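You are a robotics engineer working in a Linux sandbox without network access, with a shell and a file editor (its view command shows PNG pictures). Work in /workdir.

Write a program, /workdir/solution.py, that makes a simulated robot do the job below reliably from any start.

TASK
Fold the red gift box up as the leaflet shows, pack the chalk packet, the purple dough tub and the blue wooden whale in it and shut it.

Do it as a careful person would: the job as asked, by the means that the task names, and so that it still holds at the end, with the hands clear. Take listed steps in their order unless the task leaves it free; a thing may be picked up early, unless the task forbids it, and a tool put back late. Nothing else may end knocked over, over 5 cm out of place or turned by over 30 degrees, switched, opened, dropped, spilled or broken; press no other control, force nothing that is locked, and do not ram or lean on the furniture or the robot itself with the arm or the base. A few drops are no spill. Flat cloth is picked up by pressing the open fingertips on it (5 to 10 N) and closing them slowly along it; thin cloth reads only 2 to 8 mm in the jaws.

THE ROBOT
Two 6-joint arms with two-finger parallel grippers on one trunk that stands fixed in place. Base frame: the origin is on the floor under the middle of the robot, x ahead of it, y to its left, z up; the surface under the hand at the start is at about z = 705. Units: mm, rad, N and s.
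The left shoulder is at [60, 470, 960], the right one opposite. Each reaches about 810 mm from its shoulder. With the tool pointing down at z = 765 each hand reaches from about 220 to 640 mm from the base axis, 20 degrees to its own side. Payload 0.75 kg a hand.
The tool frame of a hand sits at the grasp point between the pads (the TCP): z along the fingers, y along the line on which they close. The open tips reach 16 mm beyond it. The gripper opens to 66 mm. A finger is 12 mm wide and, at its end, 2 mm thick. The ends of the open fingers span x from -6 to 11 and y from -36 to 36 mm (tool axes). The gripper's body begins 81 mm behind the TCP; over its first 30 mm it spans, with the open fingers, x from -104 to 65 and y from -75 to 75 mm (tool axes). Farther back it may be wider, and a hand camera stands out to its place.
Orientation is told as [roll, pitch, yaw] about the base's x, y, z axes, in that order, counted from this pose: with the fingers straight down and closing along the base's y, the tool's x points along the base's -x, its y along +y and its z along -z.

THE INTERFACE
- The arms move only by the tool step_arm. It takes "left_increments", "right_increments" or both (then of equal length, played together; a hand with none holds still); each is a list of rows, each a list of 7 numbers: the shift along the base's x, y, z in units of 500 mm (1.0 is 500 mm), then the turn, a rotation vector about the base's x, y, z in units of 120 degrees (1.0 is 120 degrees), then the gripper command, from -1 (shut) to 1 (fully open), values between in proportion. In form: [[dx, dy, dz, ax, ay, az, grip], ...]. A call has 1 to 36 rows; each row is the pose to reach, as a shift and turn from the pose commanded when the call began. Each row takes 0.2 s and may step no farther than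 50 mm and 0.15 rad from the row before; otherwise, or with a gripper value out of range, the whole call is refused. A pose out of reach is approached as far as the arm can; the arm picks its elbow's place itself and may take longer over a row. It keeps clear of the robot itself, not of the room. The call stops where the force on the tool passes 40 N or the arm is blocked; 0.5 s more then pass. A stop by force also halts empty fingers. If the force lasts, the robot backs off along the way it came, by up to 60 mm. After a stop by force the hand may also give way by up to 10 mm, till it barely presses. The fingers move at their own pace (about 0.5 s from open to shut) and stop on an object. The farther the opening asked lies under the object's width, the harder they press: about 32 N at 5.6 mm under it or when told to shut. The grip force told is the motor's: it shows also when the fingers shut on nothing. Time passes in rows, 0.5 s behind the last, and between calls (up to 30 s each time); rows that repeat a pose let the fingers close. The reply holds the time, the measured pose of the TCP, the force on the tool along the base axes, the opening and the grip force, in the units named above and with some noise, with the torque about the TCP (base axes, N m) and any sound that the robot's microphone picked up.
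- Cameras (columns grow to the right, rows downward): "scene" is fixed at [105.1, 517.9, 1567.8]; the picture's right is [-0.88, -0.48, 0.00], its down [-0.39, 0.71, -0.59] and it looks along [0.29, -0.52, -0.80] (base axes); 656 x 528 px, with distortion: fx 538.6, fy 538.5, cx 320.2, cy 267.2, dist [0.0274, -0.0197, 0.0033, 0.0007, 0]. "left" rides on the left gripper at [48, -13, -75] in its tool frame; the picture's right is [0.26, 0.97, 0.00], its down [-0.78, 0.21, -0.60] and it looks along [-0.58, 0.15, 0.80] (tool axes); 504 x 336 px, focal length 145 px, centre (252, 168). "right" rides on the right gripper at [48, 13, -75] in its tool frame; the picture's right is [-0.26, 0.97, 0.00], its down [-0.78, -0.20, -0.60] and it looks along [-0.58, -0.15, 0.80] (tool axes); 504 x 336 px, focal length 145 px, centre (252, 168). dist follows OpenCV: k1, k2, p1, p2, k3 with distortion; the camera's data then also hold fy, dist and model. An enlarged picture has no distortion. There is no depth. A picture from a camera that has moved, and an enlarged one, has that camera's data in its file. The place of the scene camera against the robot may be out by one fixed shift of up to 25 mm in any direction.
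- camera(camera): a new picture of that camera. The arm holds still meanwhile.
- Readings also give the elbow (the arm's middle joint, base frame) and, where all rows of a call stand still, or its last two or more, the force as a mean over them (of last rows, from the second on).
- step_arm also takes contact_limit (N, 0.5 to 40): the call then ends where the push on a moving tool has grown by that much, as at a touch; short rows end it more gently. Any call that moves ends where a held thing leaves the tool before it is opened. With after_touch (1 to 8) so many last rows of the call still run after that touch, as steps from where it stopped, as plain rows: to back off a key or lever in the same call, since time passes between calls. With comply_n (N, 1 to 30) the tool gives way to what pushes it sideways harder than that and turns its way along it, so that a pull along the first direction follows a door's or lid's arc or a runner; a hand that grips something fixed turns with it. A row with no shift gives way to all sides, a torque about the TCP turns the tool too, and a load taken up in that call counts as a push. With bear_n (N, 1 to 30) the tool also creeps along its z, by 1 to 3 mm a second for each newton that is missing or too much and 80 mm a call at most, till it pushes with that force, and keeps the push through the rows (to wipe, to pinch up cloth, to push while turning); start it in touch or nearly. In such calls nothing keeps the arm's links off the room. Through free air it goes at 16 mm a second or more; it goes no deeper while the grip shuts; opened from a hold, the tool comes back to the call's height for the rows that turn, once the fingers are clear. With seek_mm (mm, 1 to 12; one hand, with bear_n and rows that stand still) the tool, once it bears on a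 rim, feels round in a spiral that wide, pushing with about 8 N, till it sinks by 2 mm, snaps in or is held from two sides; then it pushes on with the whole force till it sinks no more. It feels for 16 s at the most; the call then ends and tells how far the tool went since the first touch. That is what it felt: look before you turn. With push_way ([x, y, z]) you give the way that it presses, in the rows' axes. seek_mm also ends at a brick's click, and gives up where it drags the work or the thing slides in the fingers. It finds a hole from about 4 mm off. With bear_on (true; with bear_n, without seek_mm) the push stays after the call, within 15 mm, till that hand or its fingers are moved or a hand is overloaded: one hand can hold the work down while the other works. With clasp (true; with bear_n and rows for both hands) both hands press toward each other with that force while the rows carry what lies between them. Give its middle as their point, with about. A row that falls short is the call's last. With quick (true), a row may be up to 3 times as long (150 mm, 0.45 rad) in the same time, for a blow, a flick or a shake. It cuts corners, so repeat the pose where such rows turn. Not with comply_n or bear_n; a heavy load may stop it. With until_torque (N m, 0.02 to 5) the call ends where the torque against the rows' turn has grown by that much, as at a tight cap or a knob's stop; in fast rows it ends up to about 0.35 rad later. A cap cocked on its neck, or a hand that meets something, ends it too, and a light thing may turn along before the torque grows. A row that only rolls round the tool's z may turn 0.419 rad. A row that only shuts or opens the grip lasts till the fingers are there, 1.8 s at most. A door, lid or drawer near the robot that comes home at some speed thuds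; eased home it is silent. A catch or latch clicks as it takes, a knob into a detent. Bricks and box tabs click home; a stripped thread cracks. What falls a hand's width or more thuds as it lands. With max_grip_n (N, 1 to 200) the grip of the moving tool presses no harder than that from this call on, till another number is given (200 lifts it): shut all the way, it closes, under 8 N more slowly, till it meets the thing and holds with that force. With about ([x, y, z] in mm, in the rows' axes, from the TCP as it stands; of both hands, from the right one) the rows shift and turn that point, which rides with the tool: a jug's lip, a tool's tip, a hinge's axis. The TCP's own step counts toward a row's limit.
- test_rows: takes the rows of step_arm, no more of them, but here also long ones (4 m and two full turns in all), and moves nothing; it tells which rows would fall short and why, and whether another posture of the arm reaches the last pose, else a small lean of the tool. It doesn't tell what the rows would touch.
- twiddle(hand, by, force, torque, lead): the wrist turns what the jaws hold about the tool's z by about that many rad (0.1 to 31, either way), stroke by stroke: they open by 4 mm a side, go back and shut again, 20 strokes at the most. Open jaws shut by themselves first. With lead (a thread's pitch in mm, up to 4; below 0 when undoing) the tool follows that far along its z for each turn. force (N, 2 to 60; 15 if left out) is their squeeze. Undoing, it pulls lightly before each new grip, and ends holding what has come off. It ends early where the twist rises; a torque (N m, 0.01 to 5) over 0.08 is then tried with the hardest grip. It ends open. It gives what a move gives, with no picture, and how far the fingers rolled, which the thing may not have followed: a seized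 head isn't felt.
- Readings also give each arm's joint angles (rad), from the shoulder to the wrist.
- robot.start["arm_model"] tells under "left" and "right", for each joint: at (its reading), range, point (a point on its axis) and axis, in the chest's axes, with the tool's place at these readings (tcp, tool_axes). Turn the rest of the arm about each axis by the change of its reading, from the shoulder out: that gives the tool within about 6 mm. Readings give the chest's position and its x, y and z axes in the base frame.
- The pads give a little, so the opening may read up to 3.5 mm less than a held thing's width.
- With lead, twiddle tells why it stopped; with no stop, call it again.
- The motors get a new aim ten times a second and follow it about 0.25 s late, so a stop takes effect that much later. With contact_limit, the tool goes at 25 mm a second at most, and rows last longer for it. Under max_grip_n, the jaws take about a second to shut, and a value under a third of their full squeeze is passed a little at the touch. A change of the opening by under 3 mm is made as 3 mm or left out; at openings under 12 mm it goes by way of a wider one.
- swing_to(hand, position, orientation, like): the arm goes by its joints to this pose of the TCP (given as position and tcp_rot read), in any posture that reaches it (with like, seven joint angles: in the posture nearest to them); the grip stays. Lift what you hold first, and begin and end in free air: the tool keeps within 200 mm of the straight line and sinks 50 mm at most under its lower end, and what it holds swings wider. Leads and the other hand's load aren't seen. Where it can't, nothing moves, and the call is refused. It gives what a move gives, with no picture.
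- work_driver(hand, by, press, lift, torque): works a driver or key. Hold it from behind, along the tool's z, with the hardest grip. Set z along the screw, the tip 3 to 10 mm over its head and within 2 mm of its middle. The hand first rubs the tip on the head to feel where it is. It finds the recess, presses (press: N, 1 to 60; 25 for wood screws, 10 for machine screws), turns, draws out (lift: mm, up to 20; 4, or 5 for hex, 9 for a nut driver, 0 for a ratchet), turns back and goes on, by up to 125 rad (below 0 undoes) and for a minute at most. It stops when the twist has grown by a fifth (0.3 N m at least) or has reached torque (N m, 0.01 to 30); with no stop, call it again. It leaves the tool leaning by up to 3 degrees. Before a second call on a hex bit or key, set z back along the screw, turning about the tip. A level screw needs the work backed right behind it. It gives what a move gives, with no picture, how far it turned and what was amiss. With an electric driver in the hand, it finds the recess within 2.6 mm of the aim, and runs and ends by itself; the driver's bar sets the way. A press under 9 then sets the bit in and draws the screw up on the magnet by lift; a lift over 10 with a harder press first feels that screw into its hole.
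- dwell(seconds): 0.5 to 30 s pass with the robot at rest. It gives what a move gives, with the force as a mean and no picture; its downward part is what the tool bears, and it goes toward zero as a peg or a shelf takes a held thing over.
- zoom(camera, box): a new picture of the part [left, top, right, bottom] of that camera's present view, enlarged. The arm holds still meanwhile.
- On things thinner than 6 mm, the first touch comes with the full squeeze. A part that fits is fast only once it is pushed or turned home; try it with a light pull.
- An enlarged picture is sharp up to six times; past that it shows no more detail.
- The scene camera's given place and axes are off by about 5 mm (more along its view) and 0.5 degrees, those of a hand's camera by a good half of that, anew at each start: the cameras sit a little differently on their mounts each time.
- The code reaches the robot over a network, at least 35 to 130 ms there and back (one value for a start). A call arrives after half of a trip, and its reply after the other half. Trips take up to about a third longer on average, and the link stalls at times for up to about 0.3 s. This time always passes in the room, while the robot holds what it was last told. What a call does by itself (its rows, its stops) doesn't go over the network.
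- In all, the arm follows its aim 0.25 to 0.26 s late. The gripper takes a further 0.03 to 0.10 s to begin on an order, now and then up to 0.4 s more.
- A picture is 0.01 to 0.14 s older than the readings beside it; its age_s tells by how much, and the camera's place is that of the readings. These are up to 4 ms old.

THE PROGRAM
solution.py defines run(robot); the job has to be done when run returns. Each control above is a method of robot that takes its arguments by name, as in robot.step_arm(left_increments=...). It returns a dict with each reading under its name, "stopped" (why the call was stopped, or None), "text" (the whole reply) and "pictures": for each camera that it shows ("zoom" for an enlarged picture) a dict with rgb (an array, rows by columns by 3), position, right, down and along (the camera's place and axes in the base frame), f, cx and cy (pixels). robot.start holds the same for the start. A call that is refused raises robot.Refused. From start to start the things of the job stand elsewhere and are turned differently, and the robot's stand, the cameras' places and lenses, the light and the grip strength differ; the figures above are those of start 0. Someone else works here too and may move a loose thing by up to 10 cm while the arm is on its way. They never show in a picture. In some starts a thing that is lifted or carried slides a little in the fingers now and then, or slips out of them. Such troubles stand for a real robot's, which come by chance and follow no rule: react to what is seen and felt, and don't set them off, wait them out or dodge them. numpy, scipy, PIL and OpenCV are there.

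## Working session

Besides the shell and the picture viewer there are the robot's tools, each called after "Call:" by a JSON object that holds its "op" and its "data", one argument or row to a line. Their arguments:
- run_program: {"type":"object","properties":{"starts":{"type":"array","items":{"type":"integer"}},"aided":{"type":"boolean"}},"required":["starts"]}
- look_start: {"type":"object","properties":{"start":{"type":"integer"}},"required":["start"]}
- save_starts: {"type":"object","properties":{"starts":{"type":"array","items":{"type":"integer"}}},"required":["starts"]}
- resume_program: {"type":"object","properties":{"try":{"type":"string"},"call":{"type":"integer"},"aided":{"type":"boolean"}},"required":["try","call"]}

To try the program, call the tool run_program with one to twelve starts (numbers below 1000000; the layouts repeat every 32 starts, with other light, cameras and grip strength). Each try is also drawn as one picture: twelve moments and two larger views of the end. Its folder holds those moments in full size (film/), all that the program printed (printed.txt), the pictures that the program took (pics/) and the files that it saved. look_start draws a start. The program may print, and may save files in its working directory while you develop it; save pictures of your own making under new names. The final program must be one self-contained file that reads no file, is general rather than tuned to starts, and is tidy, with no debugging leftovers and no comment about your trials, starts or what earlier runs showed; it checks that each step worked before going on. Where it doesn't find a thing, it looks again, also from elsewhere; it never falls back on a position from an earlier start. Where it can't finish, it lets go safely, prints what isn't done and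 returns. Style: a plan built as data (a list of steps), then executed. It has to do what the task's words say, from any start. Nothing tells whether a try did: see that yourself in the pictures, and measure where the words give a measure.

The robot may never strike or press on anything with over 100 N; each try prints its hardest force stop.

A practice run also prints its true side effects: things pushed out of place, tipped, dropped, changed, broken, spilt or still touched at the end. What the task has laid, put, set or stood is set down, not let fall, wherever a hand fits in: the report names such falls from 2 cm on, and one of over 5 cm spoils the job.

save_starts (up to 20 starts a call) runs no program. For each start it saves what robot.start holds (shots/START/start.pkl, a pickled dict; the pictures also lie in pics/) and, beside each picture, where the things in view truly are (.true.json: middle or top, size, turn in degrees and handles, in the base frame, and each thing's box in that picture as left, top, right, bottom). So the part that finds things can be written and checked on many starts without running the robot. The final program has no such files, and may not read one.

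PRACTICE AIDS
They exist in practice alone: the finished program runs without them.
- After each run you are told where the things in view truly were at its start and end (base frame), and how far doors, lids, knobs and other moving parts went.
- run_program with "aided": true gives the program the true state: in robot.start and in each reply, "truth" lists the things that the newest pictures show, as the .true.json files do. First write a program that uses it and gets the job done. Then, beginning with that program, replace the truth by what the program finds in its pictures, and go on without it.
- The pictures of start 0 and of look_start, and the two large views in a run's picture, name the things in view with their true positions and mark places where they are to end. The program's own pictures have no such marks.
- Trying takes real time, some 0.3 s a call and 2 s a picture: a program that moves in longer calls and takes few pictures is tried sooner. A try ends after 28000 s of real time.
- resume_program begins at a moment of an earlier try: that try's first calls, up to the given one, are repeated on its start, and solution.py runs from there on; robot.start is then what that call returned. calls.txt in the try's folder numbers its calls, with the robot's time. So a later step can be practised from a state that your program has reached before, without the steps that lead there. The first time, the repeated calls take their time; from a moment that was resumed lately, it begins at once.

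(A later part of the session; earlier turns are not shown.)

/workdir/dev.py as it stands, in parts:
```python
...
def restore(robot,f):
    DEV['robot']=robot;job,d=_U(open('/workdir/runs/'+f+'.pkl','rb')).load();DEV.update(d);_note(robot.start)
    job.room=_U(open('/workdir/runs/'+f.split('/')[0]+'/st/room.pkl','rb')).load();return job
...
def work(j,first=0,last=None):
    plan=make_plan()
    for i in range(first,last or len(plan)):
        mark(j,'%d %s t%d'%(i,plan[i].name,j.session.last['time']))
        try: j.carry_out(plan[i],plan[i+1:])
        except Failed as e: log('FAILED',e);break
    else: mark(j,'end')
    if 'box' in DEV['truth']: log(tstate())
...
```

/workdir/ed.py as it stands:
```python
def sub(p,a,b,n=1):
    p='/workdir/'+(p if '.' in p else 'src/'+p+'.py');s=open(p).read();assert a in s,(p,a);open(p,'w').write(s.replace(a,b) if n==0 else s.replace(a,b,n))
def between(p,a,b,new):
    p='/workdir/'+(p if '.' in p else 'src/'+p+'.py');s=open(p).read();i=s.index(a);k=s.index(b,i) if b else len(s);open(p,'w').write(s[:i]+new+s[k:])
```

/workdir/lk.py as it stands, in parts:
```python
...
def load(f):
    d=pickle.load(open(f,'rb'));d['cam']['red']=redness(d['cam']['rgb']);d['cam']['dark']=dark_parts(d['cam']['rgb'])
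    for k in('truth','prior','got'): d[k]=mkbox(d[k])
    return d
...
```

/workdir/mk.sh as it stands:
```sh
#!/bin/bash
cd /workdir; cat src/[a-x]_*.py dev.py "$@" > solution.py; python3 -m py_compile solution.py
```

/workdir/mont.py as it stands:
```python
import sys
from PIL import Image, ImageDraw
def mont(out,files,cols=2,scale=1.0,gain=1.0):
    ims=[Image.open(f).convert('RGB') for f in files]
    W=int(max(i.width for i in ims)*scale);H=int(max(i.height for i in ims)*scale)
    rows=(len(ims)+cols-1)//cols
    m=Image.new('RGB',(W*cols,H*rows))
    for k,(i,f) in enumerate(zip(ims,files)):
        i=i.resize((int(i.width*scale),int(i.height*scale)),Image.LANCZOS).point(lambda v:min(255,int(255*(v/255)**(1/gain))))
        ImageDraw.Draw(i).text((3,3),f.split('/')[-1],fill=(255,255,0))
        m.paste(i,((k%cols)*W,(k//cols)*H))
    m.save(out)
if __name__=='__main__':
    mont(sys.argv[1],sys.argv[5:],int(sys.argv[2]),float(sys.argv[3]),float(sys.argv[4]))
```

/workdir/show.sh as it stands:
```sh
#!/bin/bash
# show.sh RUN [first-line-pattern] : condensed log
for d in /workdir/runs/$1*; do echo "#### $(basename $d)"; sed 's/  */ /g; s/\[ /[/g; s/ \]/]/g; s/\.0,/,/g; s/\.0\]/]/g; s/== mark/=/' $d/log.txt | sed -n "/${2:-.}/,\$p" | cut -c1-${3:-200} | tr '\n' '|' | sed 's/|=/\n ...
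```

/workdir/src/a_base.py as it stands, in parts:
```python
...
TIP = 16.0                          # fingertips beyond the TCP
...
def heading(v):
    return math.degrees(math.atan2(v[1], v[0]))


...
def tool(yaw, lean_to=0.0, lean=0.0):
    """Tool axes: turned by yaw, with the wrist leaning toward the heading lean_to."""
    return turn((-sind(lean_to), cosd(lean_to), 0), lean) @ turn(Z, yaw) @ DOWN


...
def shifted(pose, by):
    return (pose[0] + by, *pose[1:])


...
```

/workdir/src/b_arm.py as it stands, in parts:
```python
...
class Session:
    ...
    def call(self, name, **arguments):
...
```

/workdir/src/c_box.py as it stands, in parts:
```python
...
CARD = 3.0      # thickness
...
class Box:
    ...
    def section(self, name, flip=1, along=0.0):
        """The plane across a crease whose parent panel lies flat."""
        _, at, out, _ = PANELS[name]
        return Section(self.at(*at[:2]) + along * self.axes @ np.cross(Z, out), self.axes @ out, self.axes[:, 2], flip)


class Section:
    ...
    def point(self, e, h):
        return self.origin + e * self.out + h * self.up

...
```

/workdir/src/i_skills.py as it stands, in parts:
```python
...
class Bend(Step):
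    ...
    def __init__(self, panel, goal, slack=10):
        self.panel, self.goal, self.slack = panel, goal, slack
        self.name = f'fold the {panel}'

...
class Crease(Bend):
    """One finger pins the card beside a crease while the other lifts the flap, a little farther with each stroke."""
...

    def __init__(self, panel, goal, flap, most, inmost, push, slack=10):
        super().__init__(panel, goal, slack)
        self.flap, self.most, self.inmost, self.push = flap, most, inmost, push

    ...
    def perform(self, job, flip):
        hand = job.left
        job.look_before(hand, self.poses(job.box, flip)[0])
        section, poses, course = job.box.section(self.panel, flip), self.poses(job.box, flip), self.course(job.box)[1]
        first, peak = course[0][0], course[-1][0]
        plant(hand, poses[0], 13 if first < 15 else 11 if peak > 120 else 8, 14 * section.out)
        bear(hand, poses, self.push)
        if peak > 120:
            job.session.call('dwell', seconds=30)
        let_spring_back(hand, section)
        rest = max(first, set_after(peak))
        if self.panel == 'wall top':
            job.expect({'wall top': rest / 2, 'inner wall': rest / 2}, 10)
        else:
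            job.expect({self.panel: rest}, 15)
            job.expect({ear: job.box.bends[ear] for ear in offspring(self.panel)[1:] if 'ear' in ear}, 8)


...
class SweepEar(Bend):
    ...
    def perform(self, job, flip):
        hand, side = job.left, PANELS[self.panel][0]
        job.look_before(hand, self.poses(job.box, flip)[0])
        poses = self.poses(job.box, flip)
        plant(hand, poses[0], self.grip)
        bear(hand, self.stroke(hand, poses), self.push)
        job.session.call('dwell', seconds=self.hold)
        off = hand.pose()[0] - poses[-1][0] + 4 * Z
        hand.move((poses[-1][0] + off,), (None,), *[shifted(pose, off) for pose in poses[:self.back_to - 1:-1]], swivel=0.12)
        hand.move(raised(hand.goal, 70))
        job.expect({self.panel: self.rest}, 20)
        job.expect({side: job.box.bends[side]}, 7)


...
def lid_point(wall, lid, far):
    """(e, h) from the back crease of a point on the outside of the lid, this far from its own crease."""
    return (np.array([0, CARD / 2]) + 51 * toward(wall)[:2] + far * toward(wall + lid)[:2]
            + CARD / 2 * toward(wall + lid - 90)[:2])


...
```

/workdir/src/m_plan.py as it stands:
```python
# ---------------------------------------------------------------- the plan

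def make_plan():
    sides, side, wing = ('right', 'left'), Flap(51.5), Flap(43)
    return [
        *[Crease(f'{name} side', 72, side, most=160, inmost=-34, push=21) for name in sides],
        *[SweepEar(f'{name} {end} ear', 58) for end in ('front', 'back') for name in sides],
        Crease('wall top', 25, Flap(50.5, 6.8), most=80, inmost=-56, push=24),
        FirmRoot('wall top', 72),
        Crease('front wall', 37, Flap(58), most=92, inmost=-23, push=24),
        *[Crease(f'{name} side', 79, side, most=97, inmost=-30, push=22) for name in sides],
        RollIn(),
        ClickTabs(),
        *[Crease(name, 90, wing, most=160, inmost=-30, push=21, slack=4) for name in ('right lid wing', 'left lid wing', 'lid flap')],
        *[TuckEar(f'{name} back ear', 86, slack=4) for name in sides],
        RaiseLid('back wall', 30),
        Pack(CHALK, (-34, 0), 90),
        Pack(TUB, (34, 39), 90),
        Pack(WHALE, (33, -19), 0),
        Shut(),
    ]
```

```bash
cd /workdir && python3 - <<'E'
import json,glob
d=json.load(open('shots/0/pics/000_scene.true.json'))
print(d.keys())
for t in d[list(d.keys())[-1]] if not 'things' in d else d['things']:
    if 'gift box' in t['name'] and ('lid' in t['name'] or t['name']=='red gift box' or 'back' in t['name']) : print({k:v for k,v in t.items() if k not in('box',)})
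E
ls runs/00[1-4]*/pics | head -60; ./show.sh 074; ./show.sh 073 'mark 899\|= 899'
```

```text
dict_keys(['time_s', 'things'])
{'name': 'red gift box', 'centre': [416.0, 193.0, 706.0], 'size': [183.0, 153.0, 3.0], 'yaw': 176.0, 'tilt': 0, 'foot_top_z': [705.0, 708.0]}
{'name': 'red gift box back wall', 'centre': [409.0, 91.0, 706.0], 'moves': 'turns', 'axis': [-1.0, 0.07, 0.0], 'pivot': [411.0, 117.0, 706.0], 'now': -0.0, 'shut_open': [90.0, 0.0]}
{'name': 'red gift box right back ear', 'centre': [293.0, 100.0, 706.0], 'handles': [[295.0, 77.0, 706.0]], 'moves': 'turns', 'axis': [-1.0, 0.07, 0.0], 'pivot': [294.0, 128.0, 706.0], 'now': 0.0, 'shut_open': [90.0, 0.0]}
{'name': 'red gift box lid', 'centre': [403.0, -6.0, 706.0], 'moves': 'turns', 'axis': [-1.0, 0.07, 0.0], 'pivot': [408.0, 66.0, 706.0], 'now': 0.0, 'shut_open': [90.0, 0.0]}
{'name': 'red gift box left back ear', 'centre': [526.0, 84.0, 706.0], 'handles': [[514.0, 63.0, 706.0]], 'moves': 'turns', 'axis': [-1.0, 0.07, 0.0], 'pivot': [529.0, 112.0, 706.0], 'now': 0.0, 'shut_open': [90.0, 0.0]}
{'name': 'red gift box right lid wing', 'centre': [296.0, -2.0, 706.0], 'handles': [[280.0, -13.0, 706.0]], 'moves': 'turns', 'axis': [0.07, 1.0, 0.0], 'pivot': [316.0, 0.0, 706.0], 'now': 0.0, 'shut_open': [90.0, 0.0]}
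{'name': 'red gift box left lid wing', 'centre': [509.0, -16.0, 706.0], 'handles': [[524.0, -29.0, 706.0]], 'moves': 'turns', 'axis': [-0.07, -1.0, 0.0], 'pivot': [490.0, -11.0, 706.0], 'now': 0.0, 'shut_open': [90.0, 0.0]}
runs/003_start2/pics:
000_left.json
000_left.png
000_right.json
000_right.png
000_scene.json
000_scene.png
002_scene.json
002_scene.png
003_zoom.json
003_zoom.png
004_zoom.json
004_zoom.png
005_zoom.json
005_zoom.png
006_zoom.json
006_zoom.png
007_zoom.json
007_zoom.png
008_zoom.json
008_zoom.png
009_zoom.json
009_zoom.png
010_zoom.json
010_zoom.png

runs/004_start0/pics:
000_left.json
000_left.png
000_right.json
000_right.png
000_scene.json
000_scene.png
003_left.json
003_left.png
005_left.json
005_left.png
008_left.json
008_left.png
010_left.json
010_left.png
012_left.json
012_left.png
015_left.json
015_left.png
017_left.json
017_left.png
019_left.json
019_left.png
021_left.json
021_left.png
024_left.json
024_left.png
026_left.json
026_left.png
029_left.json
029_left.png
031_left.json
031_left.png
033_left.json
#### 074_start29
start 934 [0. 0. 2.] bw=90 fw=90 iw=94 lbe=90 llw=95 ls=90 l=90 lf=99 rlw=95 rs=89 wt=85 @348,228,706 y-40 t0|pressed 937 [-1. 2. 7.] bw=90 fw=90 iw=94 lbe=90 llw=95 ls=90 l=92 lf=99 rlw=95 rs=90 wt=85 @348,228,706 y-40 t0|off 1 940 [1. 0. -2.] bw=84 fw=90 iw=94 lbe=89 llw=95 ls=90 l=69 lf=99 rlw=95 rs=90 wt=85 @348,227,706 y-40 t0|later 942 [0. -1. -1.] bw=84 fw=90 iw=94 llw=95 ls=90 l=68 lf=99 rbe=89 rlw=95 rs=90 wt=85 @348,227,706 y-40 t0|pressed 945 [-3. 1. 7.] bw=88 fw=90 iw=94 lbe=90 llw=94 ls=90 l=94 lf=100 rlw=95 rs=90 wt=85 @349,227,706 y-40 t0|off 2 949 [-0. -0. -2.] bw=84 fw=90 iw=94 lbe=89 llw=94 ls=90 l=69 lf=99 rlw=95 rs=90 wt=85 @349,227,706 y-40 t0|later 951 [-0. -0. 0.] bw=84 fw=90 iw=94 lbe=89 llw=94 ls=90 l=68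 lf=99 rlw=94 rs=90 wt=85 @349,227,706 y-40 t0|pressed 954 [-3. 2. 8.] bw=90 fw=90 iw=94 lbe=90 llw=94 ls=90 l=93 lf=102 rlw=94 rs=90 wt=85 @350,227,706 y-40 t0|off 4 960 [-0. -0. -2.] bw=85 fw=90 iw=94 lbe=89 llw=94 ls=90 l=70 lf=99 rlw=94 rs=90 wt=85 @352,226,706 y-40 t0|later 962 [1. -0. -2.] bw=84 fw=90 iw=94 lbe=89 llw=94 ls=90 l=69 lf=99 rlw=94 rs=90 wt=85 @352,226,706 y-40 t0|pressed 965 [-5. 4. 10.] bw=88 fw=90 iw=94 lbe=90 llw=94 ls=90 l=95 lf=99 rlw=94 rs=90 wt=85 @352,226,706 y-40 t0|off 8 975 [0. -0. -2.] bw=85 fw=90 iw=94 lbe=89 llw=94 ls=90 l=72 lf=99 rlw=94 rs=90 wt=85 @356,225,706 y-41 t0|later 977 [-1. -0. -0.] bw=85 fw=90 iw=94 lbe=89 llw=94 ls=90 l=72 lf=99 rlw=94 rs=90 wt=85 @356,225,706 y-41 t0|pressed 980 [-5. 2. 11.] bw=88 fw=90 iw=94 lbe=90 llw=94 ls=90 l=95 lf=100 rlw=94 rs=90 wt=85 @357,224,706 y-41 t0|off 16 998 [-0. 0. -2.] bw=85 fw=90 iw=93 lbe=89 llw=91 ls=90 l=73 lf=99 rlw=94 rs=90 wt=86 @362,223,706 y-41 t0|later 1000 [1. 0. -1.] bw=85 fw=90 iw=93 lbe=89 llw=91 ls=90 l=73 lf=99 rlw=94 rs=90 wt=86 @362,223,706 y-41 t0|
#### 073_start29
= 899 end|bw=43 lbe=87 llw=95 ls=90 l=11 lf=99 rbe=93 rlw=95 rs=89 wt=85 @350,231,706 y-40 t0| try (0, 40) ease 0.8
= 906 (0, 40)|start 910 [-3. -0. 1.] bw=43 fw=90 iw=95 llw=95 ls=90 l=11 lf=99 rbe=93 rlw=95 rs=89 wt=85 @350,231,706 y-40 t0|(60, 12, 62)None 913 [3. 1. -1.] bw=62 fw=90 iw=95 lbe=88 llw=95 ls=90 l=12 lf=99 rlw=95 rs=89 wt=85 @350,231,706 y-40 t0|(75, 14, 62)None 915 [3. 2. -2.] bw=76 fw=90 iw=95 lbe=89 llw=95 ls=90 l=15 lf=99 rlw=95 rs=89 wt=85 @350,231,706 y-40 t0|(88, 17, 58)None 917 [3. -0. -1.] bw=89 fw=90 iw=95 lbe=90 llw=95 ls=90 l=17 lf=99 rlw=95 rs=89 wt=85 @350,231,706 y-40 t0|(89, 40, 50)None 919 [4. 1. -2.] bw=90 fw=90 iw=95 lbe=90 llw=95 ls=90 l=36 lf=99 rlw=95 rs=89 wt=85 @348,227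,707 y-40 t0|(88, 58, 45)None 921 [3. -0. 0.] bw=90 fw=90 iw=95 lbe=90 llw=95 ls=90 l=54 lf=99 rlw=95 rs=89 wt=85 @348,227,706 y-40 t0
= 921 | call 922 step_arm None ["right hand out of reach, approached as far as the arm can: row 4 (row 4: the arm would meet the robot's body; short by 10.0 mm and 0.0 rad)"]|right off 923 [3. -0. -1.] bw=90 fw=90 iw=95 lbe=90 llw=95 ls=90 l=54 lf=99 rlw=95 rs=89 wt=85 @348,227,706 y-40 t0|(87, 70, 35)None 925 [2. -1. -1.] bw=90 fw=90 iw=95 lbe=90 llw=95 ls=90 l=66 lf=99 rlw=95 rs=89 wt=85 @348,227,706 y-40 t0|(84, 77, 28)None 927 [4. -1. -1.] bw=90 fw=90 iw=95 lbe=90 llw=95 ls=90 l=69 lf=99 rlw=95 rs=89 wt=85 @348,227,706 y-40 t0|(82, 83, 22)None 929 [2. -0. 0.] bw=90 fw=90 iw=95 lbe=90 llw=95 ls=90 l=73 lf=99 rlw=95 rs=89 wt=85 @348,227,706 y-40 t0|(85, 86, 18)None 931 [1. -1. 1.] bw=90 fw=90 iw=95 lbe=90 llw=95 ls=90 l=80 lf=99 rlw=95 rs=89 wt=85 @348,227,706 y-40 t0|(90, 90, 15)None 933 [0. 0. 2.] bw=90 fw=90 iw=94 lbe=90 llw=95 ls=90 l=90 lf=99 rlw=95 rs=89 wt=85 @348,227,706 y-40 t0
= 933 |pressed 935 [-3. 6. 14.] bw=91 fw=90 iw=94 lbe=91 llw=95 ls=90 l=93 lf=104 rlw=95 rs=90 wt=85 @348,227,706 y-40 t0|off 937 [1. 0. -2.] bw=85 fw=90 iw=94 lbe=89 llw=95 ls=90 l=72 lf=99 rlw=95 rs=90 wt=85 @348,227,706 y-40 t0|later 939 [1. 0. -1.] bw=85 fw=90 iw=94 llw=95 ls=90 l=71 lf=99 rbe=89 rlw=95 rs=90 wt=85 @348,227,706 y-40 t0|
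```

```bash
cd /workdir && python3 mont.py v/m.png 2 1 0.8 runs/003_start2/pics/00[3-6]_zoom.png && ls runs/073_start29 runs/073_start29/film runs/073_start29/pics | head -80
```

```text
runs/073_start29:
calls.txt
film
film.png
log.txt
looks
pics
printed.txt
solution.py
st

runs/073_start29/film:
00_1494s.png
01_1658s.png
02_1748s.png
03_1830s.png
04_1835s.png
05_1840s.png
06_1842s.png
07_1845s.png
08_1847s.png
09_1851s.png
10_1855s.png
11_1865s.png

runs/073_start29/pics:
1000_scene.json
1000_scene.png
1002_scene.json
1002_scene.png
1004_scene.json
1004_scene.png
757_zoom.json
757_zoom.png
760_zoom.json
760_zoom.png
764_left.json
764_left.png
777_zoom.json
777_zoom.png
781_zoom.json
781_zoom.png
785_zoom.json
785_zoom.png
790_zoom.json
790_zoom.png
803_zoom.json
803_zoom.png
809_zoom.json
809_zoom.png
813_zoom.json
813_zoom.png
818_zoom.json
818_zoom.png
823_zoom.json
823_zoom.png
838_zoom.json
838_zoom.png
841_zoom.json
841_zoom.png
845_zoom.json
845_zoom.png
849_zoom.json
849_zoom.png
853_zoom.json
853_zoom.png
870_zoom.json
870_zoom.png
873_zoom.json
873_zoom.png
876_zoom.json
876_zoom.png
880_zoom.json
880_zoom.png
885_zoom.json
885_zoom.png
899_zoom.json
899_zoom.png
902_zoom.json
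902_zoom.png
```

View /workdir/v/m.png

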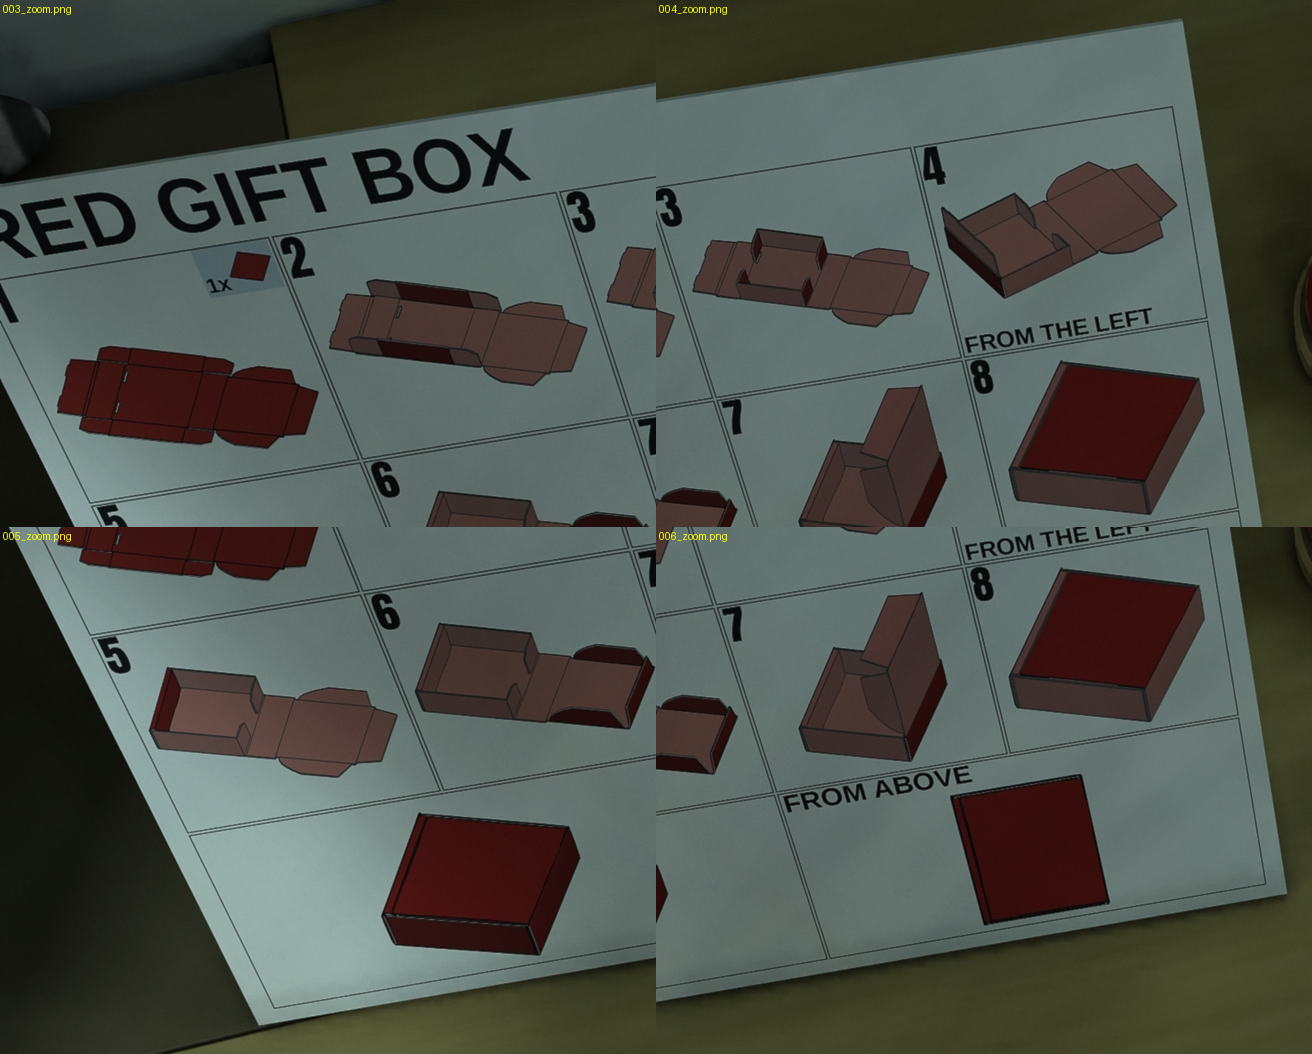

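```bash
cd /workdir && ./show.sh 067 '= 461' 160 | cut -c1-900; sed -n '/^class Room/,$p' src/e_room.py
```

```text
#### 067_start29
= 461 14 fold the left lid wing t905| try 1 ease 1.7 0.0 57.0| l 464 0.99 462,338/-4 [7 -6 2] | call 469 step_arm row 7 passed its limit at 40 N | S 475 0.98 463,334/-5 [4 -9 -1] wt=90/82 iw=90/98 rlw=101/95 llw=3/1 | try 1 ease 1.6 3.0 60.0| l 478 1.00 465,336/-5 [7 -7 2] llw=1/1 | call 483 step_arm row 7 passed its limit at 40 N | S 489 0.97 467,333/-6 [4 -9 0] wt=90/82 iw=90/98 rlw=101/95 llw=2/2 | try 1 ease 1.5 2.0 59.0| l 492 1.00 469,336/-6 [6 -7 2] | call 496 step_arm row 8 passed its limit at 40 N | S 502 0.98 468,333/-7 [3 -9 0] wt=90/82 iw=90/98 llw=-1/2 | try 1 ease 1.5 0.0 57.0| l 505 1.00 470,335/-7 [5 -6 2] | call 508 step_arm row 8 passed its limit at 40 N | S 514 0.97 473,332/-8 [5 -9 -1] wt=90/82 iw=90/98 rlw=101/95 llw=5/1 | try 1 ease 1.4 5.0 62.0| l 517 1.00 475,334/-8 [7 -7 2] llw=2/1 | call 520 step_arm row 8 passed its limit at 40 N | S 526 0.97 478,330/-9 [5 -9 -
= 568 15 fold the lid flap t1089| try 1 ease 2.5 0.0 57.0| l 571 0.92 471,330/3 [6 -7 2] wt=90/82 rlw=100/95 llw=93/95 | call 577 step_arm row 3 the held thing left the tool; C=M | S 582 0.81 471,323/3 [5 -11 -4] wt=90/82 iw=90/97 lf=27/? rlw=102/95 llw=98/95 | try 1 ease 1.0 27.0 160.0| l 585 0.67 469,328/3 [4 -6 2] wt=90/82 lf=23/25 rlw=100/95 llw=102/95 | S 598 0.94 468,325/2 [5 -11 -4] wt=90/82 iw=90/97 lf=82/? rlw=101/95 llw=151/95 | try 1 ease 1.1 82.0 160.0| l 601 0.85 469,327/2 [6 -9 1] wt=90/82 rlw=100/95 llw=151/95 | S 611 0.97 469,326/2 [5 -11 -4] wt=90/82 iw=90/97 lf=100/? rlw=102/95 llw=164/95 
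= 611 16 fold the right back ear t1229| try 1 ease 2.6| l 614 0.99 467,328/2 [4 -8 -2] wt=90/82 iw=90/97 rlw=101/95 llw=164/95 | S 627 0.96 475,325/1 [5 -8 2] wt=90/82 iw=90/97 lf=106/99 rs=97/90 rbe=95/93 rlw=105/95 llw=160/95 
= 627 17 fold the left back ear t1283| try -1 ease 3.0| l 630 0.93 474,326/1 [5 -6 -1] wt=90/82 lf=106/99 rlw=101/95 llw=157/95 | S 641 0.98 465,320/3 [4 -8 1] wt=90/82 iw=90/97 lf=105/99 rs=96/90 rlw=103/95 ls=91/89 lbe=86/85 llw=157/95 | try -1 ease 3.1| l 644 0.96 464,322/3 [3 -6 -1] wt=90/82 lf=105/99 llw=154/95 | S 655 0.98 459,316/5 [4 -8 1] wt=90/82 iw=90/97 lf=105/99 rs=96/90 rlw=103/95 ls=91/89 lbe=88/87 llw=158/95 
= 655 18 fold the back wall t1389| move [459. 316. 5.] [379. 336. 170.] 13| l 658 0.85 461,317/5 [6 -6 0] wt=90/82 iw=90/97 llw=158/95 | S 671 0.86 377,339/170 [3 -8 1] wt=90/82 iw=90/97 lf=105/99 rlw=103/95 ls=96/90 llw=132/95 | try ('left', 1, 0, 120) ease 1.4| l 674 0.87 382,340/170 [9 -7 1] wt=90/82 iw=90/97 rlw=103/95 ls=98/90 llw=132/? | S 695 0.91 355,223/170 [1 -6 -3] bw=42/45 rlw=104/95 llw=97/95 
= 695 end|bw=45 lbe=87 llw=95 ls=90 l=11 lf=99 rbe=93 rlw=95 rs=89 wt=84 @355,229,706 y171 t0|
class Room:
    """How far each place is from what stands round the work, and where the table can be relied on."""

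    CENTRE, SPAN, CELL = np.array([500, 200, TABLE]), 700, 7
    SLOPE = 2.2     # what stands on the table is taken to rise away from the robot as steeply as the leaflet

    def __init__(self, cams, blank, tray):
        cells = level_grid(self.CENTRE, self.SPAN, self.CELL)
        self.corner, self.tray = cells[0, 0], tray
        self.tray_corners = block((-TRAY[0], TRAY[0]), (-TRAY[1], TRAY[1]), 0, 0) @ turn(Z, tray[1]).T + tray[0]
        self.front = min(self.tray_corners[:, 0].min() - 10, blank.corners(['floor'])[0][:, 0].min())
        free, seen = blank.distance(cells) < 10, np.zeros(cells.shape[:2], bool)
        for cam in cams:
            masks = colours(cam['rgb'])
            steep = np.linalg.norm((cells - cam['position'])[..., :2], axis=-1) < 1.5 * (cam['position'][2] - TABLE)
            free |= steep & (top_view(cam, masks['wood'], self.CENTRE, self.SPAN, self.CELL) > 0.9)
            seen |= steep & (top_view(cam, masks['lit'], self.CENTRE, self.SPAN, self.CELL) > 0.9)
        standing = seen & ~free & ~self.in_tray(cells, 15) & (cells[..., 0] > self.front + 60)
        height = 40.0 * binary_opening(standing, np.ones((3, 3)))
        for i in range(1, len(cells)):
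            before = maximum_filter1d(height[i - 1], 3 if i % 3 == 0 else 1)
            height[i] = np.maximum(height[i], (before + self.SLOPE * self.CELL) * (before > 0))
        height = np.maximum.reduce([np.minimum(height, 270), 36 * self.in_tray(cells), 145 * (cells[..., 0] < 185)])
        self.clear = distance_transform_edt(np.arange(0, 330, self.CELL) >= height[..., None], sampling=self.CELL)

    def in_tray(self, points, margin=0.0):
        return (np.abs((points - self.tray[0]) @ turn(Z, self.tray[1]))[..., :2] < TRAY[:2] + margin).all(-1)

    def is_open(self, points):
        """Whether nothing but the tray or the box stood at these places."""
        return self.clearance(points * (1, 1, 0) + (TABLE + 30 + 35 * self.in_tray(points, 30))[..., None] * Z) > 5

    def clearance(self, points):
        index = np.moveaxis((points - self.corner) / self.CELL, -1, 0)
        return map_coordinates(self.clear, index, order=1, mode='nearest') - self.CELL / 2
```

```bash
cd /workdir && cat src/d_see.py
```

```text
# ---------------------------------------------------------------- seeing the fingers and the box

def profiles(image, centres, normals, reach):
    """The image sampled every quarter pixel along a short line through each centre."""
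    steps = np.arange(-reach, reach + 0.01, 0.25)
    q = centres[:, None] + normals[:, None] * steps[:, None] - 0.5
    return steps, map_coordinates(image, [q[..., 1], q[..., 0]], order=1, cval=np.nan)


def step_place(values, first, width):
    """Where, in samples from first, a profile makes its step within the given width."""
    part = np.take_along_axis(values, np.clip(first[:, None] + np.arange(width + 1), 0, values.shape[1] - 1), 1)
    share = (part[:, -1:] - part) / (part[:, -1:] - part[:, :1] + 1e-6)
    return np.clip(share, -0.2, 1.2).sum(1) - 0.5


def image_normals(cam, points, tangents, outward):
    p = project(cam, points)
    t = project(cam, points + tangents) - p
    n = np.c_[t[:, 1], -t[:, 0]] / (np.linalg.norm(t, axis=1)[:, None] + 1e-9)
    return p, n * np.sign(np.sum(n * (project(cam, points + outward) - p), 1))[:, None]


# Outline edges of an open finger (tool axes, y from its pad): from, to, outward, points.
FINGER_EDGES = [((-4.1, 0.7, 8), (-19.9, 4.9, -37), (-1, 0, 0), 14),
                ((8.7, 3.8, 13), (14.4, 14.9, -14), (0, 1, 0), 14),
                ((0, 0, 15.9), (5, 0, 15.9), (0, 0, 1), 5)]


def find_mount(arm, pictures):
    """How the hand camera sits on its mount, from where it sees its own open fingers in all these pictures."""
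    spread = np.r_[2.5, 2.5, 2.5, np.radians([0.25] * 3)]
    grey = np.mean([picture['rgb'].max(2) for picture in pictures], 0) + 10
    tcp, r = arm.forward(pictures[0]['angles'])
    edges = [(np.linspace(a, b, n) + Y * pictures[0]['gap'] / 2, np.tile(unit(np.subtract(b, a)), (n, 1)),
              np.tile(out, (n, 1))) for a, b, out, n in FINGER_EDGES]
    points, tangents, outward = (np.vstack([v * (1, s, 1) for v in part for s in (1, -1)]) @ r.T for part in zip(*edges))
    points, x = points + tcp, np.zeros(6)

    def camera(x):
        return arm.camera(pictures[0], np.zeros(6), x * spread)

    for reach in (12, 8, 6, 4, 3, 3):
        p, n = image_normals(camera(x), points, tangents, outward)
        steps, v = profiles(grey, p, n, reach + 1)
        rise = np.nan_to_num(np.log(v[:, 8:] / v[:, :-8]))
        k = rise.argmax(1)
        found = p + n * np.clip(np.nan_to_num(steps[k] + (step_place(v, k - 3, 14) - 3) / 4), -reach, reach)[:, None]
        n = n * (rise.max(1) > 0.15)[:, None]
        x = least_squares(lambda x: np.r_[np.sum((project(camera(x), points) - found) * n, 1), 0.4 * x], x,
                          loss='cauchy', f_scale=max(0.4, reach / 6), max_nfev=8).x
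    return x * spread


def outline_samples():
    """For each panel: points along its outline, their tangents and outward normals, and whether the card is cut there."""
    samples = {}
    for name, (_, _, _, outline) in PANELS.items():
        rows = []
        for a, b in zip(outline, np.roll(outline, -1, 0)):
            length, t = np.linalg.norm(b - a), unit(b - a)
            if length > 20:
                rows += [[*(a + s * t), 0, *t, 0, t[1], -t[0], 0] for s in np.linspace(3, length - 3, int(length / 4))]
        points, tangents, normals = np.array(rows).reshape(-1, 3, 3).transpose(1, 0, 2)
        creases = [(at, out) for other, (parent, at, out, _) in PANELS.items() if name in (other, parent) and parent]
        cut = np.min([np.abs((points - at) @ out) for at, out in creases], 0) > 1
        samples[name] = points, tangents, normals, cut
    return samples


SAMPLES = outline_samples()


def first_card(frames, eye, points):
    """How far along each ray from the eye the card is first met (1 is at the point), or infinity."""
    nearest = np.full(len(points), np.inf)
    for name, hull in HULLS.items():
        r, t = frames[name]
        start, ray = (eye - t) @ r, (points - eye) @ r
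        far = (CARD / 2 - start[2]) / (ray[:, 2] + 1e-9)
        offset = (start[:2] + far[:, None] * ray[:, :2])[:, None] - hull
        edge = np.roll(hull, -1, 0) - hull
        inside = (edge[:, 0] * offset[..., 1] - edge[:, 1] * offset[..., 0] >= 0).all(1)
        nearest = np.where(inside & (far > 0), np.minimum(nearest, far), nearest)
    return nearest


def visible_edges(box, cam, names=PANELS):
    """Edges of the box that show: its outline against the surroundings, and brown cut edges in front of red card.

    Gives their places, panels, pixels and outward normals there, and which of them are such brown bands."""
    frames, eye, parts = box.frames(), cam['position'], []
    for name in names:
        (flat, tangents, normals, cut), (r, t) = SAMPLES[name], frames[name]
        view = (eye - t) @ r - flat
        facing = np.sum(view * normals, 1) / np.linalg.norm(view, axis=1)
        upper = ((facing > 0) != (view[:, 2] > CARD / 2))[:, None]
        parts.append(((flat + CARD * upper * Z) @ r.T + t, (flat + CARD / 2 * Z) @ r.T + t, tangents @ r.T,
                      (normals + (2 * upper - 1) * Z) @ r.T, cut * facing, np.full(len(flat), name)))
    points, middles, tangents, outward, showing, panel = (np.concatenate(v) for v in zip(*parts))
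    aside = np.cross(points - eye, tangents)
    aside *= (np.sign(np.sum(aside * outward, 1)) / (np.linalg.norm(aside, axis=1) + 1e-9))[:, None]
    depth = (points - eye) @ cam['along']
    pixel = aside * (depth / cam['f'])[:, None]
    near, far = (first_card(frames, eye, points + k * pixel) for k in (1, 4))
    band = (showing > 0.5) & np.isfinite(near + far) & (first_card(frames, eye, middles) > 0.985)
    points = points + (middles - points) * np.select([band, showing > 0], [1, 2])[:, None]      # red ends where a cut edge begins
    p, n = image_normals(cam, points, tangents, aside)
    keep = (depth > 25) & (p > 4).all(1) & (p < np.array(cam['rgb'].shape[1::-1]) - 4).all(1)
    keep &= band | np.isinf(near) & np.isinf(far)
    keep[keep] = ~cam['dark'][p[keep, 1].astype(int), p[keep, 0].astype(int)]
    return points[keep], panel[keep], p[keep], n[keep], band[keep]


def redness(rgb):
    r, g, b = (rgb[..., c].astype('f4') for c in range(3))
    return (r - np.maximum(g, b)) / (r + g + 12)


def dark_parts(rgb):
    """The larger dark and colourless patches of a picture, such as the fingers."""
    dark = (rgb.max(2) < 0.5 * np.percentile(rgb.max(2), 90)) & (redness(rgb) < 0.15)
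    return binary_opening(dark, np.ones((9, 9)))


def card_edges(cam, p, n, band, reach):
    """Along each normal, how far off red card gives way to something lighter, or a band crosses it; else nan."""
    steps, green = profiles(cam['rgb'][..., 1].astype('f4') + 6, p, n, min(40, math.ceil(reach.max())) + 5)
    red = profiles(cam['red'], p, n, steps[-1])[1]
    inner = np.fmax(red[:, :-40], red[:, 12:-28])
    rise = np.log(green[:, 24:-16] / green[:, 16:-24]) * (inner > 0.22) * (red[:, 30:-10] < 0.5 * inner)
    flank = np.fmin(red[:, 5:-35], red[:, 35:-5])
    dip = 2.5 * (flank - (red[:, 16:-24] + red[:, 20:-20] + red[:, 24:-16]) / 3) * (flank > 0.18)
    off = steps[20:-20] / reach[:, None]
    strength = np.nan_to_num(np.where(band[:, None], dip, rise)) * (np.abs(off) <= 1)
    k = (strength * (1 - 0.4 * off ** 2)).argmax(1)
    place = np.where(band, steps[k + 20], steps[k + 14] + step_place(green, k + 14, 12) / 4)
    return np.where(strength[np.arange(len(k)), k] > 0.2, place, np.nan)


def fit_box(box, cam, pose_spread, bend_spread):
    """The box that best matches the picture, given how far its pose (mm, degrees) and bends may be off.

    Also gives the covariance of all these, and the share of the edges that was found."""
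    loose, spread = list(bend_spread), np.r_[pose_spread, list(bend_spread.values())]
    x, doubt = np.zeros(len(spread)), np.eye(len(spread))

    def state():
        v = x * spread
        return Box(box.origin + v[:3], exp_rot(np.radians(v[3:6])) @ box.axes,
                   box.bends | {name: box.bends[name] + d for name, d in zip(loose, v[6:])})

    for slack in (1, 1, 0.7, 0.5, 0.3, 0.15, 0.08, 0.04, 0.02, 0.02):
        now = state()
        frames, (points, panel, p, n, band) = now.frames(), visible_edges(now, cam)
        if len(p) < 20:
            return box, doubt, 0.0
        pull = np.stack([np.sum((project(cam, points + 0.1 * axis) - p) * n, 1) * 10 for axis in (X, Y, Z)], 1)
        columns = [pull, np.radians(np.cross(points - now.origin, pull))]
        for name in loose:
            (r, t), (_, at, out, _) = frames[name], PANELS[name]
            columns.append(np.radians(np.cross(points - r @ at - t, pull) @ r @ np.cross(out, Z))
                           * np.isin(panel, offspring(name)))
        slope = np.column_stack(columns) * spread
        reach = 2 + 2.5 * np.sqrt(np.sum((slope @ doubt) * slope, 1) + slack ** 2 * np.sum(slope ** 2, 1))
        off = card_edges(cam, p, n, band, reach)
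        seen, change = np.isfinite(off), np.zeros(len(x))
        slope, off, scale = slope[seen], off[seen], np.clip(reach[seen], 0, 40) / 4 + band[seen] / 2
        for _ in range(4):
            weight = 0.25 / (scale ** 2 + (off - slope @ change) ** 2)
            doubt = np.linalg.inv(slope.T @ (slope * weight[:, None]) + np.eye(len(x)))
            change = doubt @ (slope.T @ (off * weight) - x)
        x += change
    near = np.maximum(2, 3 * np.linalg.norm(pull, axis=1))
    return state(), doubt * np.outer(spread, spread), np.mean(np.isfinite(card_edges(cam, p, n, band, near)))


def scan_bend(box, cam, name, spread):
    """The bend of one crease at which most edges of the card beyond it are found."""
    def support(bend):
        _, _, p, n, band = visible_edges(box.bent({name: bend}), cam, offspring(name))
        off = card_edges(cam, p, n, band, np.full(len(p), 4.0)) if len(p) else np.zeros(0)
        return np.nansum(np.exp(-off ** 2 / 8)) - 0.3 * len(p) - ((bend - box.bends[name]) / spread) ** 2

    return max(np.arange(max(-20, box.bends[name] - 3 * spread), min(135, box.bends[name] + 3 * spread), 3), key=support)


def level_grid(centre, span, step):
    """Points on the level of centre, with rows along x and columns along y."""
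    steps = np.arange(-round(span / step), round(span / step) + 1) * step
    return centre + steps[:, None, None] * X + steps[None, :, None] * Y


def top_view(cam, image, centre, span, step):
    """The picture laid out on a level grid; 0 where it shows nothing."""
    points = level_grid(centre, span, step)
    pixels = np.where(((points - cam['position']) @ cam['along'] > 20)[..., None], project(cam, points) - 0.5, -9)
    return cv2.remap(image.astype('f4'), pixels.astype('f4'), None, cv2.INTER_LINEAR)


def locate(cam, score, solids, centre, reach, yaws, step, rim=0.0, allowed=None):
    """Where, within reach of centre, a thing made of convex solids covers the most score, with little of it in a rim round it.

    Gives its place, its yaw and the mean score under it."""
    eye, best = cam['position'], (-np.inf,)

    def shadows(yaw):
        points = [solid @ turn(Z, yaw).T + centre for solid in solids]
        return [(eye + (p - eye) * ((eye[2] - centre[2]) / (eye[2] - p[:, 2:])) - centre)[:, 1::-1] / step for p in points]

    outlines = [shadows(yaw) for yaw in yaws]
    half, rim = math.ceil(max(np.abs(np.vstack(o)).max() for o in outlines) + rim / step), round(rim / step)
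    view, places = top_view(cam, score, centre, (half + round(reach / step)) * step, step), level_grid(centre, reach, step)
    barred = np.zeros(places.shape[:2], bool) if allowed is None else ~allowed(places)
    for yaw, polygons in zip(yaws, outlines):
        mask = np.zeros((2 * half + 1,) * 2, 'u1')
        for polygon in polygons:
            cv2.fillConvexPoly(mask, cv2.convexHull(((polygon + half) * 16).round().astype('i4')), 1, shift=4)
        sums = cv2.matchTemplate(view, mask.astype('f4'), cv2.TM_CCORR)
        if rim:
            ring = cv2.dilate(mask, cv2.getStructuringElement(cv2.MORPH_ELLIPSE, (2 * rim + 1,) * 2)) - mask
            sums -= cv2.matchTemplate(np.maximum(view, 0), ring.astype('f4'), cv2.TM_CCORR)
        sums[barred] = -mask.size
        at = np.unravel_index(sums.argmax(), sums.shape)
        best = max(best, (sums[at], at, yaw, sums[at] / mask.sum()))
    return places[best[1]], *best[2:]


def locate_box(box, cam, reach, yaws):
    """The box moved to where the picture is red, and how much of it is red there. Dark parts of the picture don't count."""
    score = np.where(cam['red'] > 0.2, 1.0, -1.0 * ~cam['dark'])
    solids = [corners - TABLE * Z for corners in box.placed(0, 0, 0).corners()]
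    place, yaw, _ = locate(cam, score, solids, box.origin, reach, yaws, 4)
    place, yaw, cover = locate(cam, score, solids, place, 20, yaw + np.arange(-4, 5), 2)
    return box.placed(*place[:2], yaw), cover
```

```bash
cd /workdir && cat > src/k_shut.py <<'E'
# ---------------------------------------------------------------- shutting

def between_rows(rows, count):
    """The rows with evenly spaced ones between them."""
    rows = np.array(rows, float)
    return np.vstack([np.linspace(a, b, count, endpoint=False) for a, b in zip(rows, rows[1:])] + [rows[-1:]])


class Shut(Step):
    """The left hand swings the lid over and presses it home; the right one steadies the box and then steers the flap into it."""

    name, variants = 'shut the lid', list(product((0, 180), (0, 30, -30)))
    # The bends of the back wall and the lid, and the lean of the left hand.
    OVER = [(60, 12, 62), (75, 14, 62), (88, 17, 58), (89, 40, 50), (89, 58, 45)]
    # The same, with the right fingertip's e and h from the front crease.
    STEER = [(89, 58, 45, 12, 108), (89, 58, 45, -12, 108), (88, 66, 45, -18, 94), (87, 73, 45, -19, 78), (87, 81, 42, -18, 66)]
    HOME = [(87, 81, 42), (88, 85, 35), (90, 89, 28), (91, 91, 25)]

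    def on_lid(self, box, flip, wall, lid, lean, far=105):
        back = box.section('back wall')
        axes = tool(heading(back.out) + flip, heading(back.out), lean)
        return back.point(*lid_point(wall, lid, far)) - (TIP + 2) * axes[:, 2], axes, 40

    def in_front(self, box, slant, e, h):
        front = box.section('front wall')
        axes = tool(heading(front.out) + slant + 180, heading(front.out) + slant, 55)
        return front.point(e, h) - TIP * axes[:, 2], axes, 0

    def tracks(self, job, variant):
        first = self.on_lid(job.box, variant[0], min(job.box.bends['back wall'], 60), job.box.bends['lid'], 62)
        return {job.left: [shifted(first, 22 * job.box.axes[:, 1]), first,
                           *[self.on_lid(job.box, variant[0], *at) for at in self.OVER + self.HOME]],
                job.right: [self.in_front(job.box, variant[1], *at) for at in ((35, 60), (CARD + 1, 41), (12, 108), (-18, 66))]}
E
python3 - <<'E'
from ed import *
sub('src/i_skills.py','''    def __init__(self, panel, goal, flap, most, inmost, push, slack=10):
        super().__init__(panel, goal, slack)
        self.flap, self.most, self.inmost, self.push = flap, most, inmost, push''','''    def __init__(self, panel, goal, flap, most, inmost, push, slack=10, hold=30):
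        super().__init__(panel, goal, slack)
        self.flap, self.most, self.inmost, self.push, self.hold = flap, most, inmost, push, hold''')
sub('src/i_skills.py',"job.session.call('dwell', seconds=30)\n        let_spring_back","job.session.call('dwell', seconds=self.hold)\n        let_spring_back")
sub('src/m_plan.py','''        *[Crease(name, 90, wing, most=160, inmost=-30, push=21, slack=4) for name in ('right lid wing', 'left lid wing', 'lid flap')],''','''        *[Crease(f'{name} lid wing', 90, wing, most=160, inmost=-30, push=21, slack=4) for name in sides],
        Crease('lid flap', 62, wing, most=135, inmost=-30, push=21, slack=4, hold=0.5),''')
E
cat > r.py <<'E'
def run(robot):
    j=restore(robot,'067_start29/st/568')
    work(j,15,19)
E
./mk.sh r.py; grep -n "^ *568 \|^568" runs/067_start29/calls.txt | head -2; head -3 runs/067_start29/calls.txt
```

```text
568:568 1089.2 s zoom
1 2.0 s swing_to
2 3.1 s swing_to
3 4.2 s dwell
```

Call:
{"op": "resume_program", "data": {
  "try": "067_start29",
  "call": 568,
  "aided": true
}}

```text
start 29: the program ran to its end; ended at 1409 s after 118 calls; force stops 6, the hardest at 44 N; side effects: none; picture: runs/075_start29/film.png
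truly, at the start (base frame, mm): red gift box middle [504.0, 307.0, 706.0], turned -6.0 degrees; chalk packet middle [495.0, -142.0, 720.0], turned -67.0 degrees; red gift box inside top [504.0, 309.0, 708.0], turned -6.0 degrees; purple dough tub middle [417.0, -179.0, 725.0], turned -72.0 degrees; blue wooden whale middle [333.0, -190.0, 720.0], turned -80.0 degrees; red gift box left front ear middle [376.0, 218.0, 706.0], turned to -0.0 degrees (shut 90.0, open 0.0); red gift box left side middle [387.0, 320.0, 706.0], turned to 0.0 degrees (shut 90.0, open 0.0); red gift box front wall middle [493.0, 205.0, 706.0], turned to -0.0 degrees (shut 90.0, open 0.0); red gift box wall top middle [490.0, 177.0, 706.0], turned to -0.0 degrees (shut 90.0, open 0.0); tray of presents middle [414.0, -169.0, 712.0], turned -72.0 degrees; red gift box inner wall middle [487.0, 148.0, 706.0], turned to -0.0 degrees (shut 90.0, open 0.0); red gift box left back ear middle [398.0, 421.0, 706.0], turned to 0.0 degrees (shut 90.0, open 0.0); red gift box right front ear middle [609.0, 193.0, 706.0], turned to -0.0 degrees (shut 90.0, open 0.0); red gift box back wall middle [515.0, 409.0, 706.0], turned to -0.0 degrees (shut 90.0, open 0.0); red gift box right side middle [620.0, 295.0, 706.0], turned to 0.0 degrees (shut 90.0, open 0.0); left birch drawer middle [431.0, 194.0, 591.0], slid to 0.0 (shut 0.0, open 304.0)
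truly, at the end (base frame, mm): red gift box middle [337.0, 69.0, 706.0], turned -24.0 degrees; chalk packet middle [495.0, -142.0, 720.0], turned -67.0 degrees; red gift box inside top [337.0, 71.0, 708.0], turned -24.0 degrees; purple dough tub middle [417.0, -179.0, 725.0], turned -72.0 degrees; blue wooden whale middle [333.0, -190.0, 720.0], turned -80.0 degrees; red gift box lid flap middle [413.0, 242.0, 870.0], turned to 77.1 degrees (shut 90.0, open 0.0); red gift box left lid wing middle [317.0, 236.0, 812.0], turned to 94.7 degrees (shut 90.0, open 0.0); red gift box lid middle [400.0, 214.0, 798.0], turned to 8.9 degrees (shut 90.0, open 0.0); red gift box right lid wing middle [473.0, 167.0, 812.0], turned to 94.8 degrees (shut 90.0, open 0.0); glockenspiel mallet middle [562.0, -420.0, 713.0], turned -90.0 degrees; red gift box wall top middle [307.0, 2.0, 758.0], turned to 84.2 degrees (shut 90.0, open 0.0); red gift box left back ear middle [309.0, 163.0, 732.0], turned to 87.5 degrees (shut 90.0, open 0.0); red gift box back wall middle [375.0, 156.0, 724.0], turned to 43.1 degrees (shut 90.0, open 0.0); red gift box left side middle [253.0, 106.0, 732.0], turned to 89.0 degrees (shut 90.0, open 0.0); red gift box right back ear middle [423.0, 110.0, 732.0], turned to 91.9 degrees (shut 90.0, open 0.0); sponge middle [585.0, -635.0, 721.0]
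truly, parts that move: red gift box left front ear turns from 90 (shut) to 0 (open) degrees: -0 at the start, -0 to 90 on the way, 89.6 at the end; red gift box left side turns from 90 (shut) to 0 (open) degrees: 0 at the start, 0 to 89 on the way, 89 at the end; red gift box front wall turns from 90 (shut) to 0 (open) degrees: -0 at the start, -0 to 90.5 on the way, 89.5 at the end; red gift box wall top turns from 90 (shut) to 0 (open) degrees: -0 at the start, -0 to 84.2 on the way, 84.2 at the end; red gift box inner wall turns from 90 (shut) to 0 (open) degrees: -0 at the start, -0 to 98 on the way, 94.9 at the end; red gift box left back ear turns from 90 (shut) to 0 (open) degrees: 0 at the start, 0 to 146.4 on the way, 87.5 at the end; red gift box right front ear turns from 90 (shut) to 0 (open) degrees: -0 at the start, -0 to -0 on the way, -0 at the end; red gift box back wall turns from 90 (shut) to 0 (open) degrees: -0 at the start, -0.2 to 90.5 on the way, 43.1 at the end
```

```bash
cd /workdir && ./show.sh 075 . 160 | cut -c1-1200
```

```text
#### 075_start29
= 568 15 fold the lid flap t1089| try 1 ease 2.5 0.0 57.0| l 571 0.92 471,330/3 [6 -7 2] wt=90/82 llw=94/95 | call 576 step_arm row 27 the held thing left the tool; C=M | S 581 0.82 471,324/2 [3 -10 -2] wt=90/82 iw=90/97 lf=23/? llw=96/95 | S 584 0.90 472,325/3 [4 -9 0] wt=90/82 iw=90/97 lf=24/? llw=96/95 | try 1 ease 1.4 24.0 135.0| l 587 0.72 471,328/3 [4 -6 2] wt=90/82 lf=21/23 | S 599 0.89 469,326/1 [4 -9 -1] wt=90/82 iw=90/97 lf=68/? 
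= 599 16 fold the right back ear t1144| try 1 ease 2.6| l 602 0.99 469,328/2 [3 -7 -1] wt=90/82 iw=90/97 lf=68/77 | S 615 0.95 476,327/1 [4 -8 1] wt=90/82 iw=90/97 rs=91/90 rbe=93/92 
= 615 17 fold the left back ear t1198| try -1 ease 3.0| l 618 0.99 475,328/1 [3 -7 -1] wt=90/82 iw=90/97 | S 629 0.95 470,323/3 [5 -8 1] wt=90/82 iw=90/97 ls=87/89 lbe=83/83 | try -1 ease 3.1| l 632 0.98 469,324/3 [4 -7 -2] wt=90/82 iw=90/97 | S 643 0.94 461,318/5 [4 -8 1] wt=90/82 iw=90/97 ls=88/89 lbe=88/88 
= 643 18 fold the back wall t1304| move [462. 318. 6.] [342. 58. 336.] 14| l 646 0.98 459,318/5 [2 -7 0] wt=90/82 iw=90/97 | S 659 0.88 340,57/-24 [0 -8 0] wt=90/82 iw=90/97 | try ('right', -1, 0, 0) ease 1.1| l 663 0.89 346,61/-24 [5 -4 1] wt=90/82 iw=90/97 | S 686 0.95 335,61/-24 [-1 -7 0] wt=90/84 bw=44/43 
= 686 end|bw=43 lbe=88 llw=95 ls=89 l=9 lf=77 rbe=92 rlw=95 wt=84 @337,69,706 y-24 t0|
```

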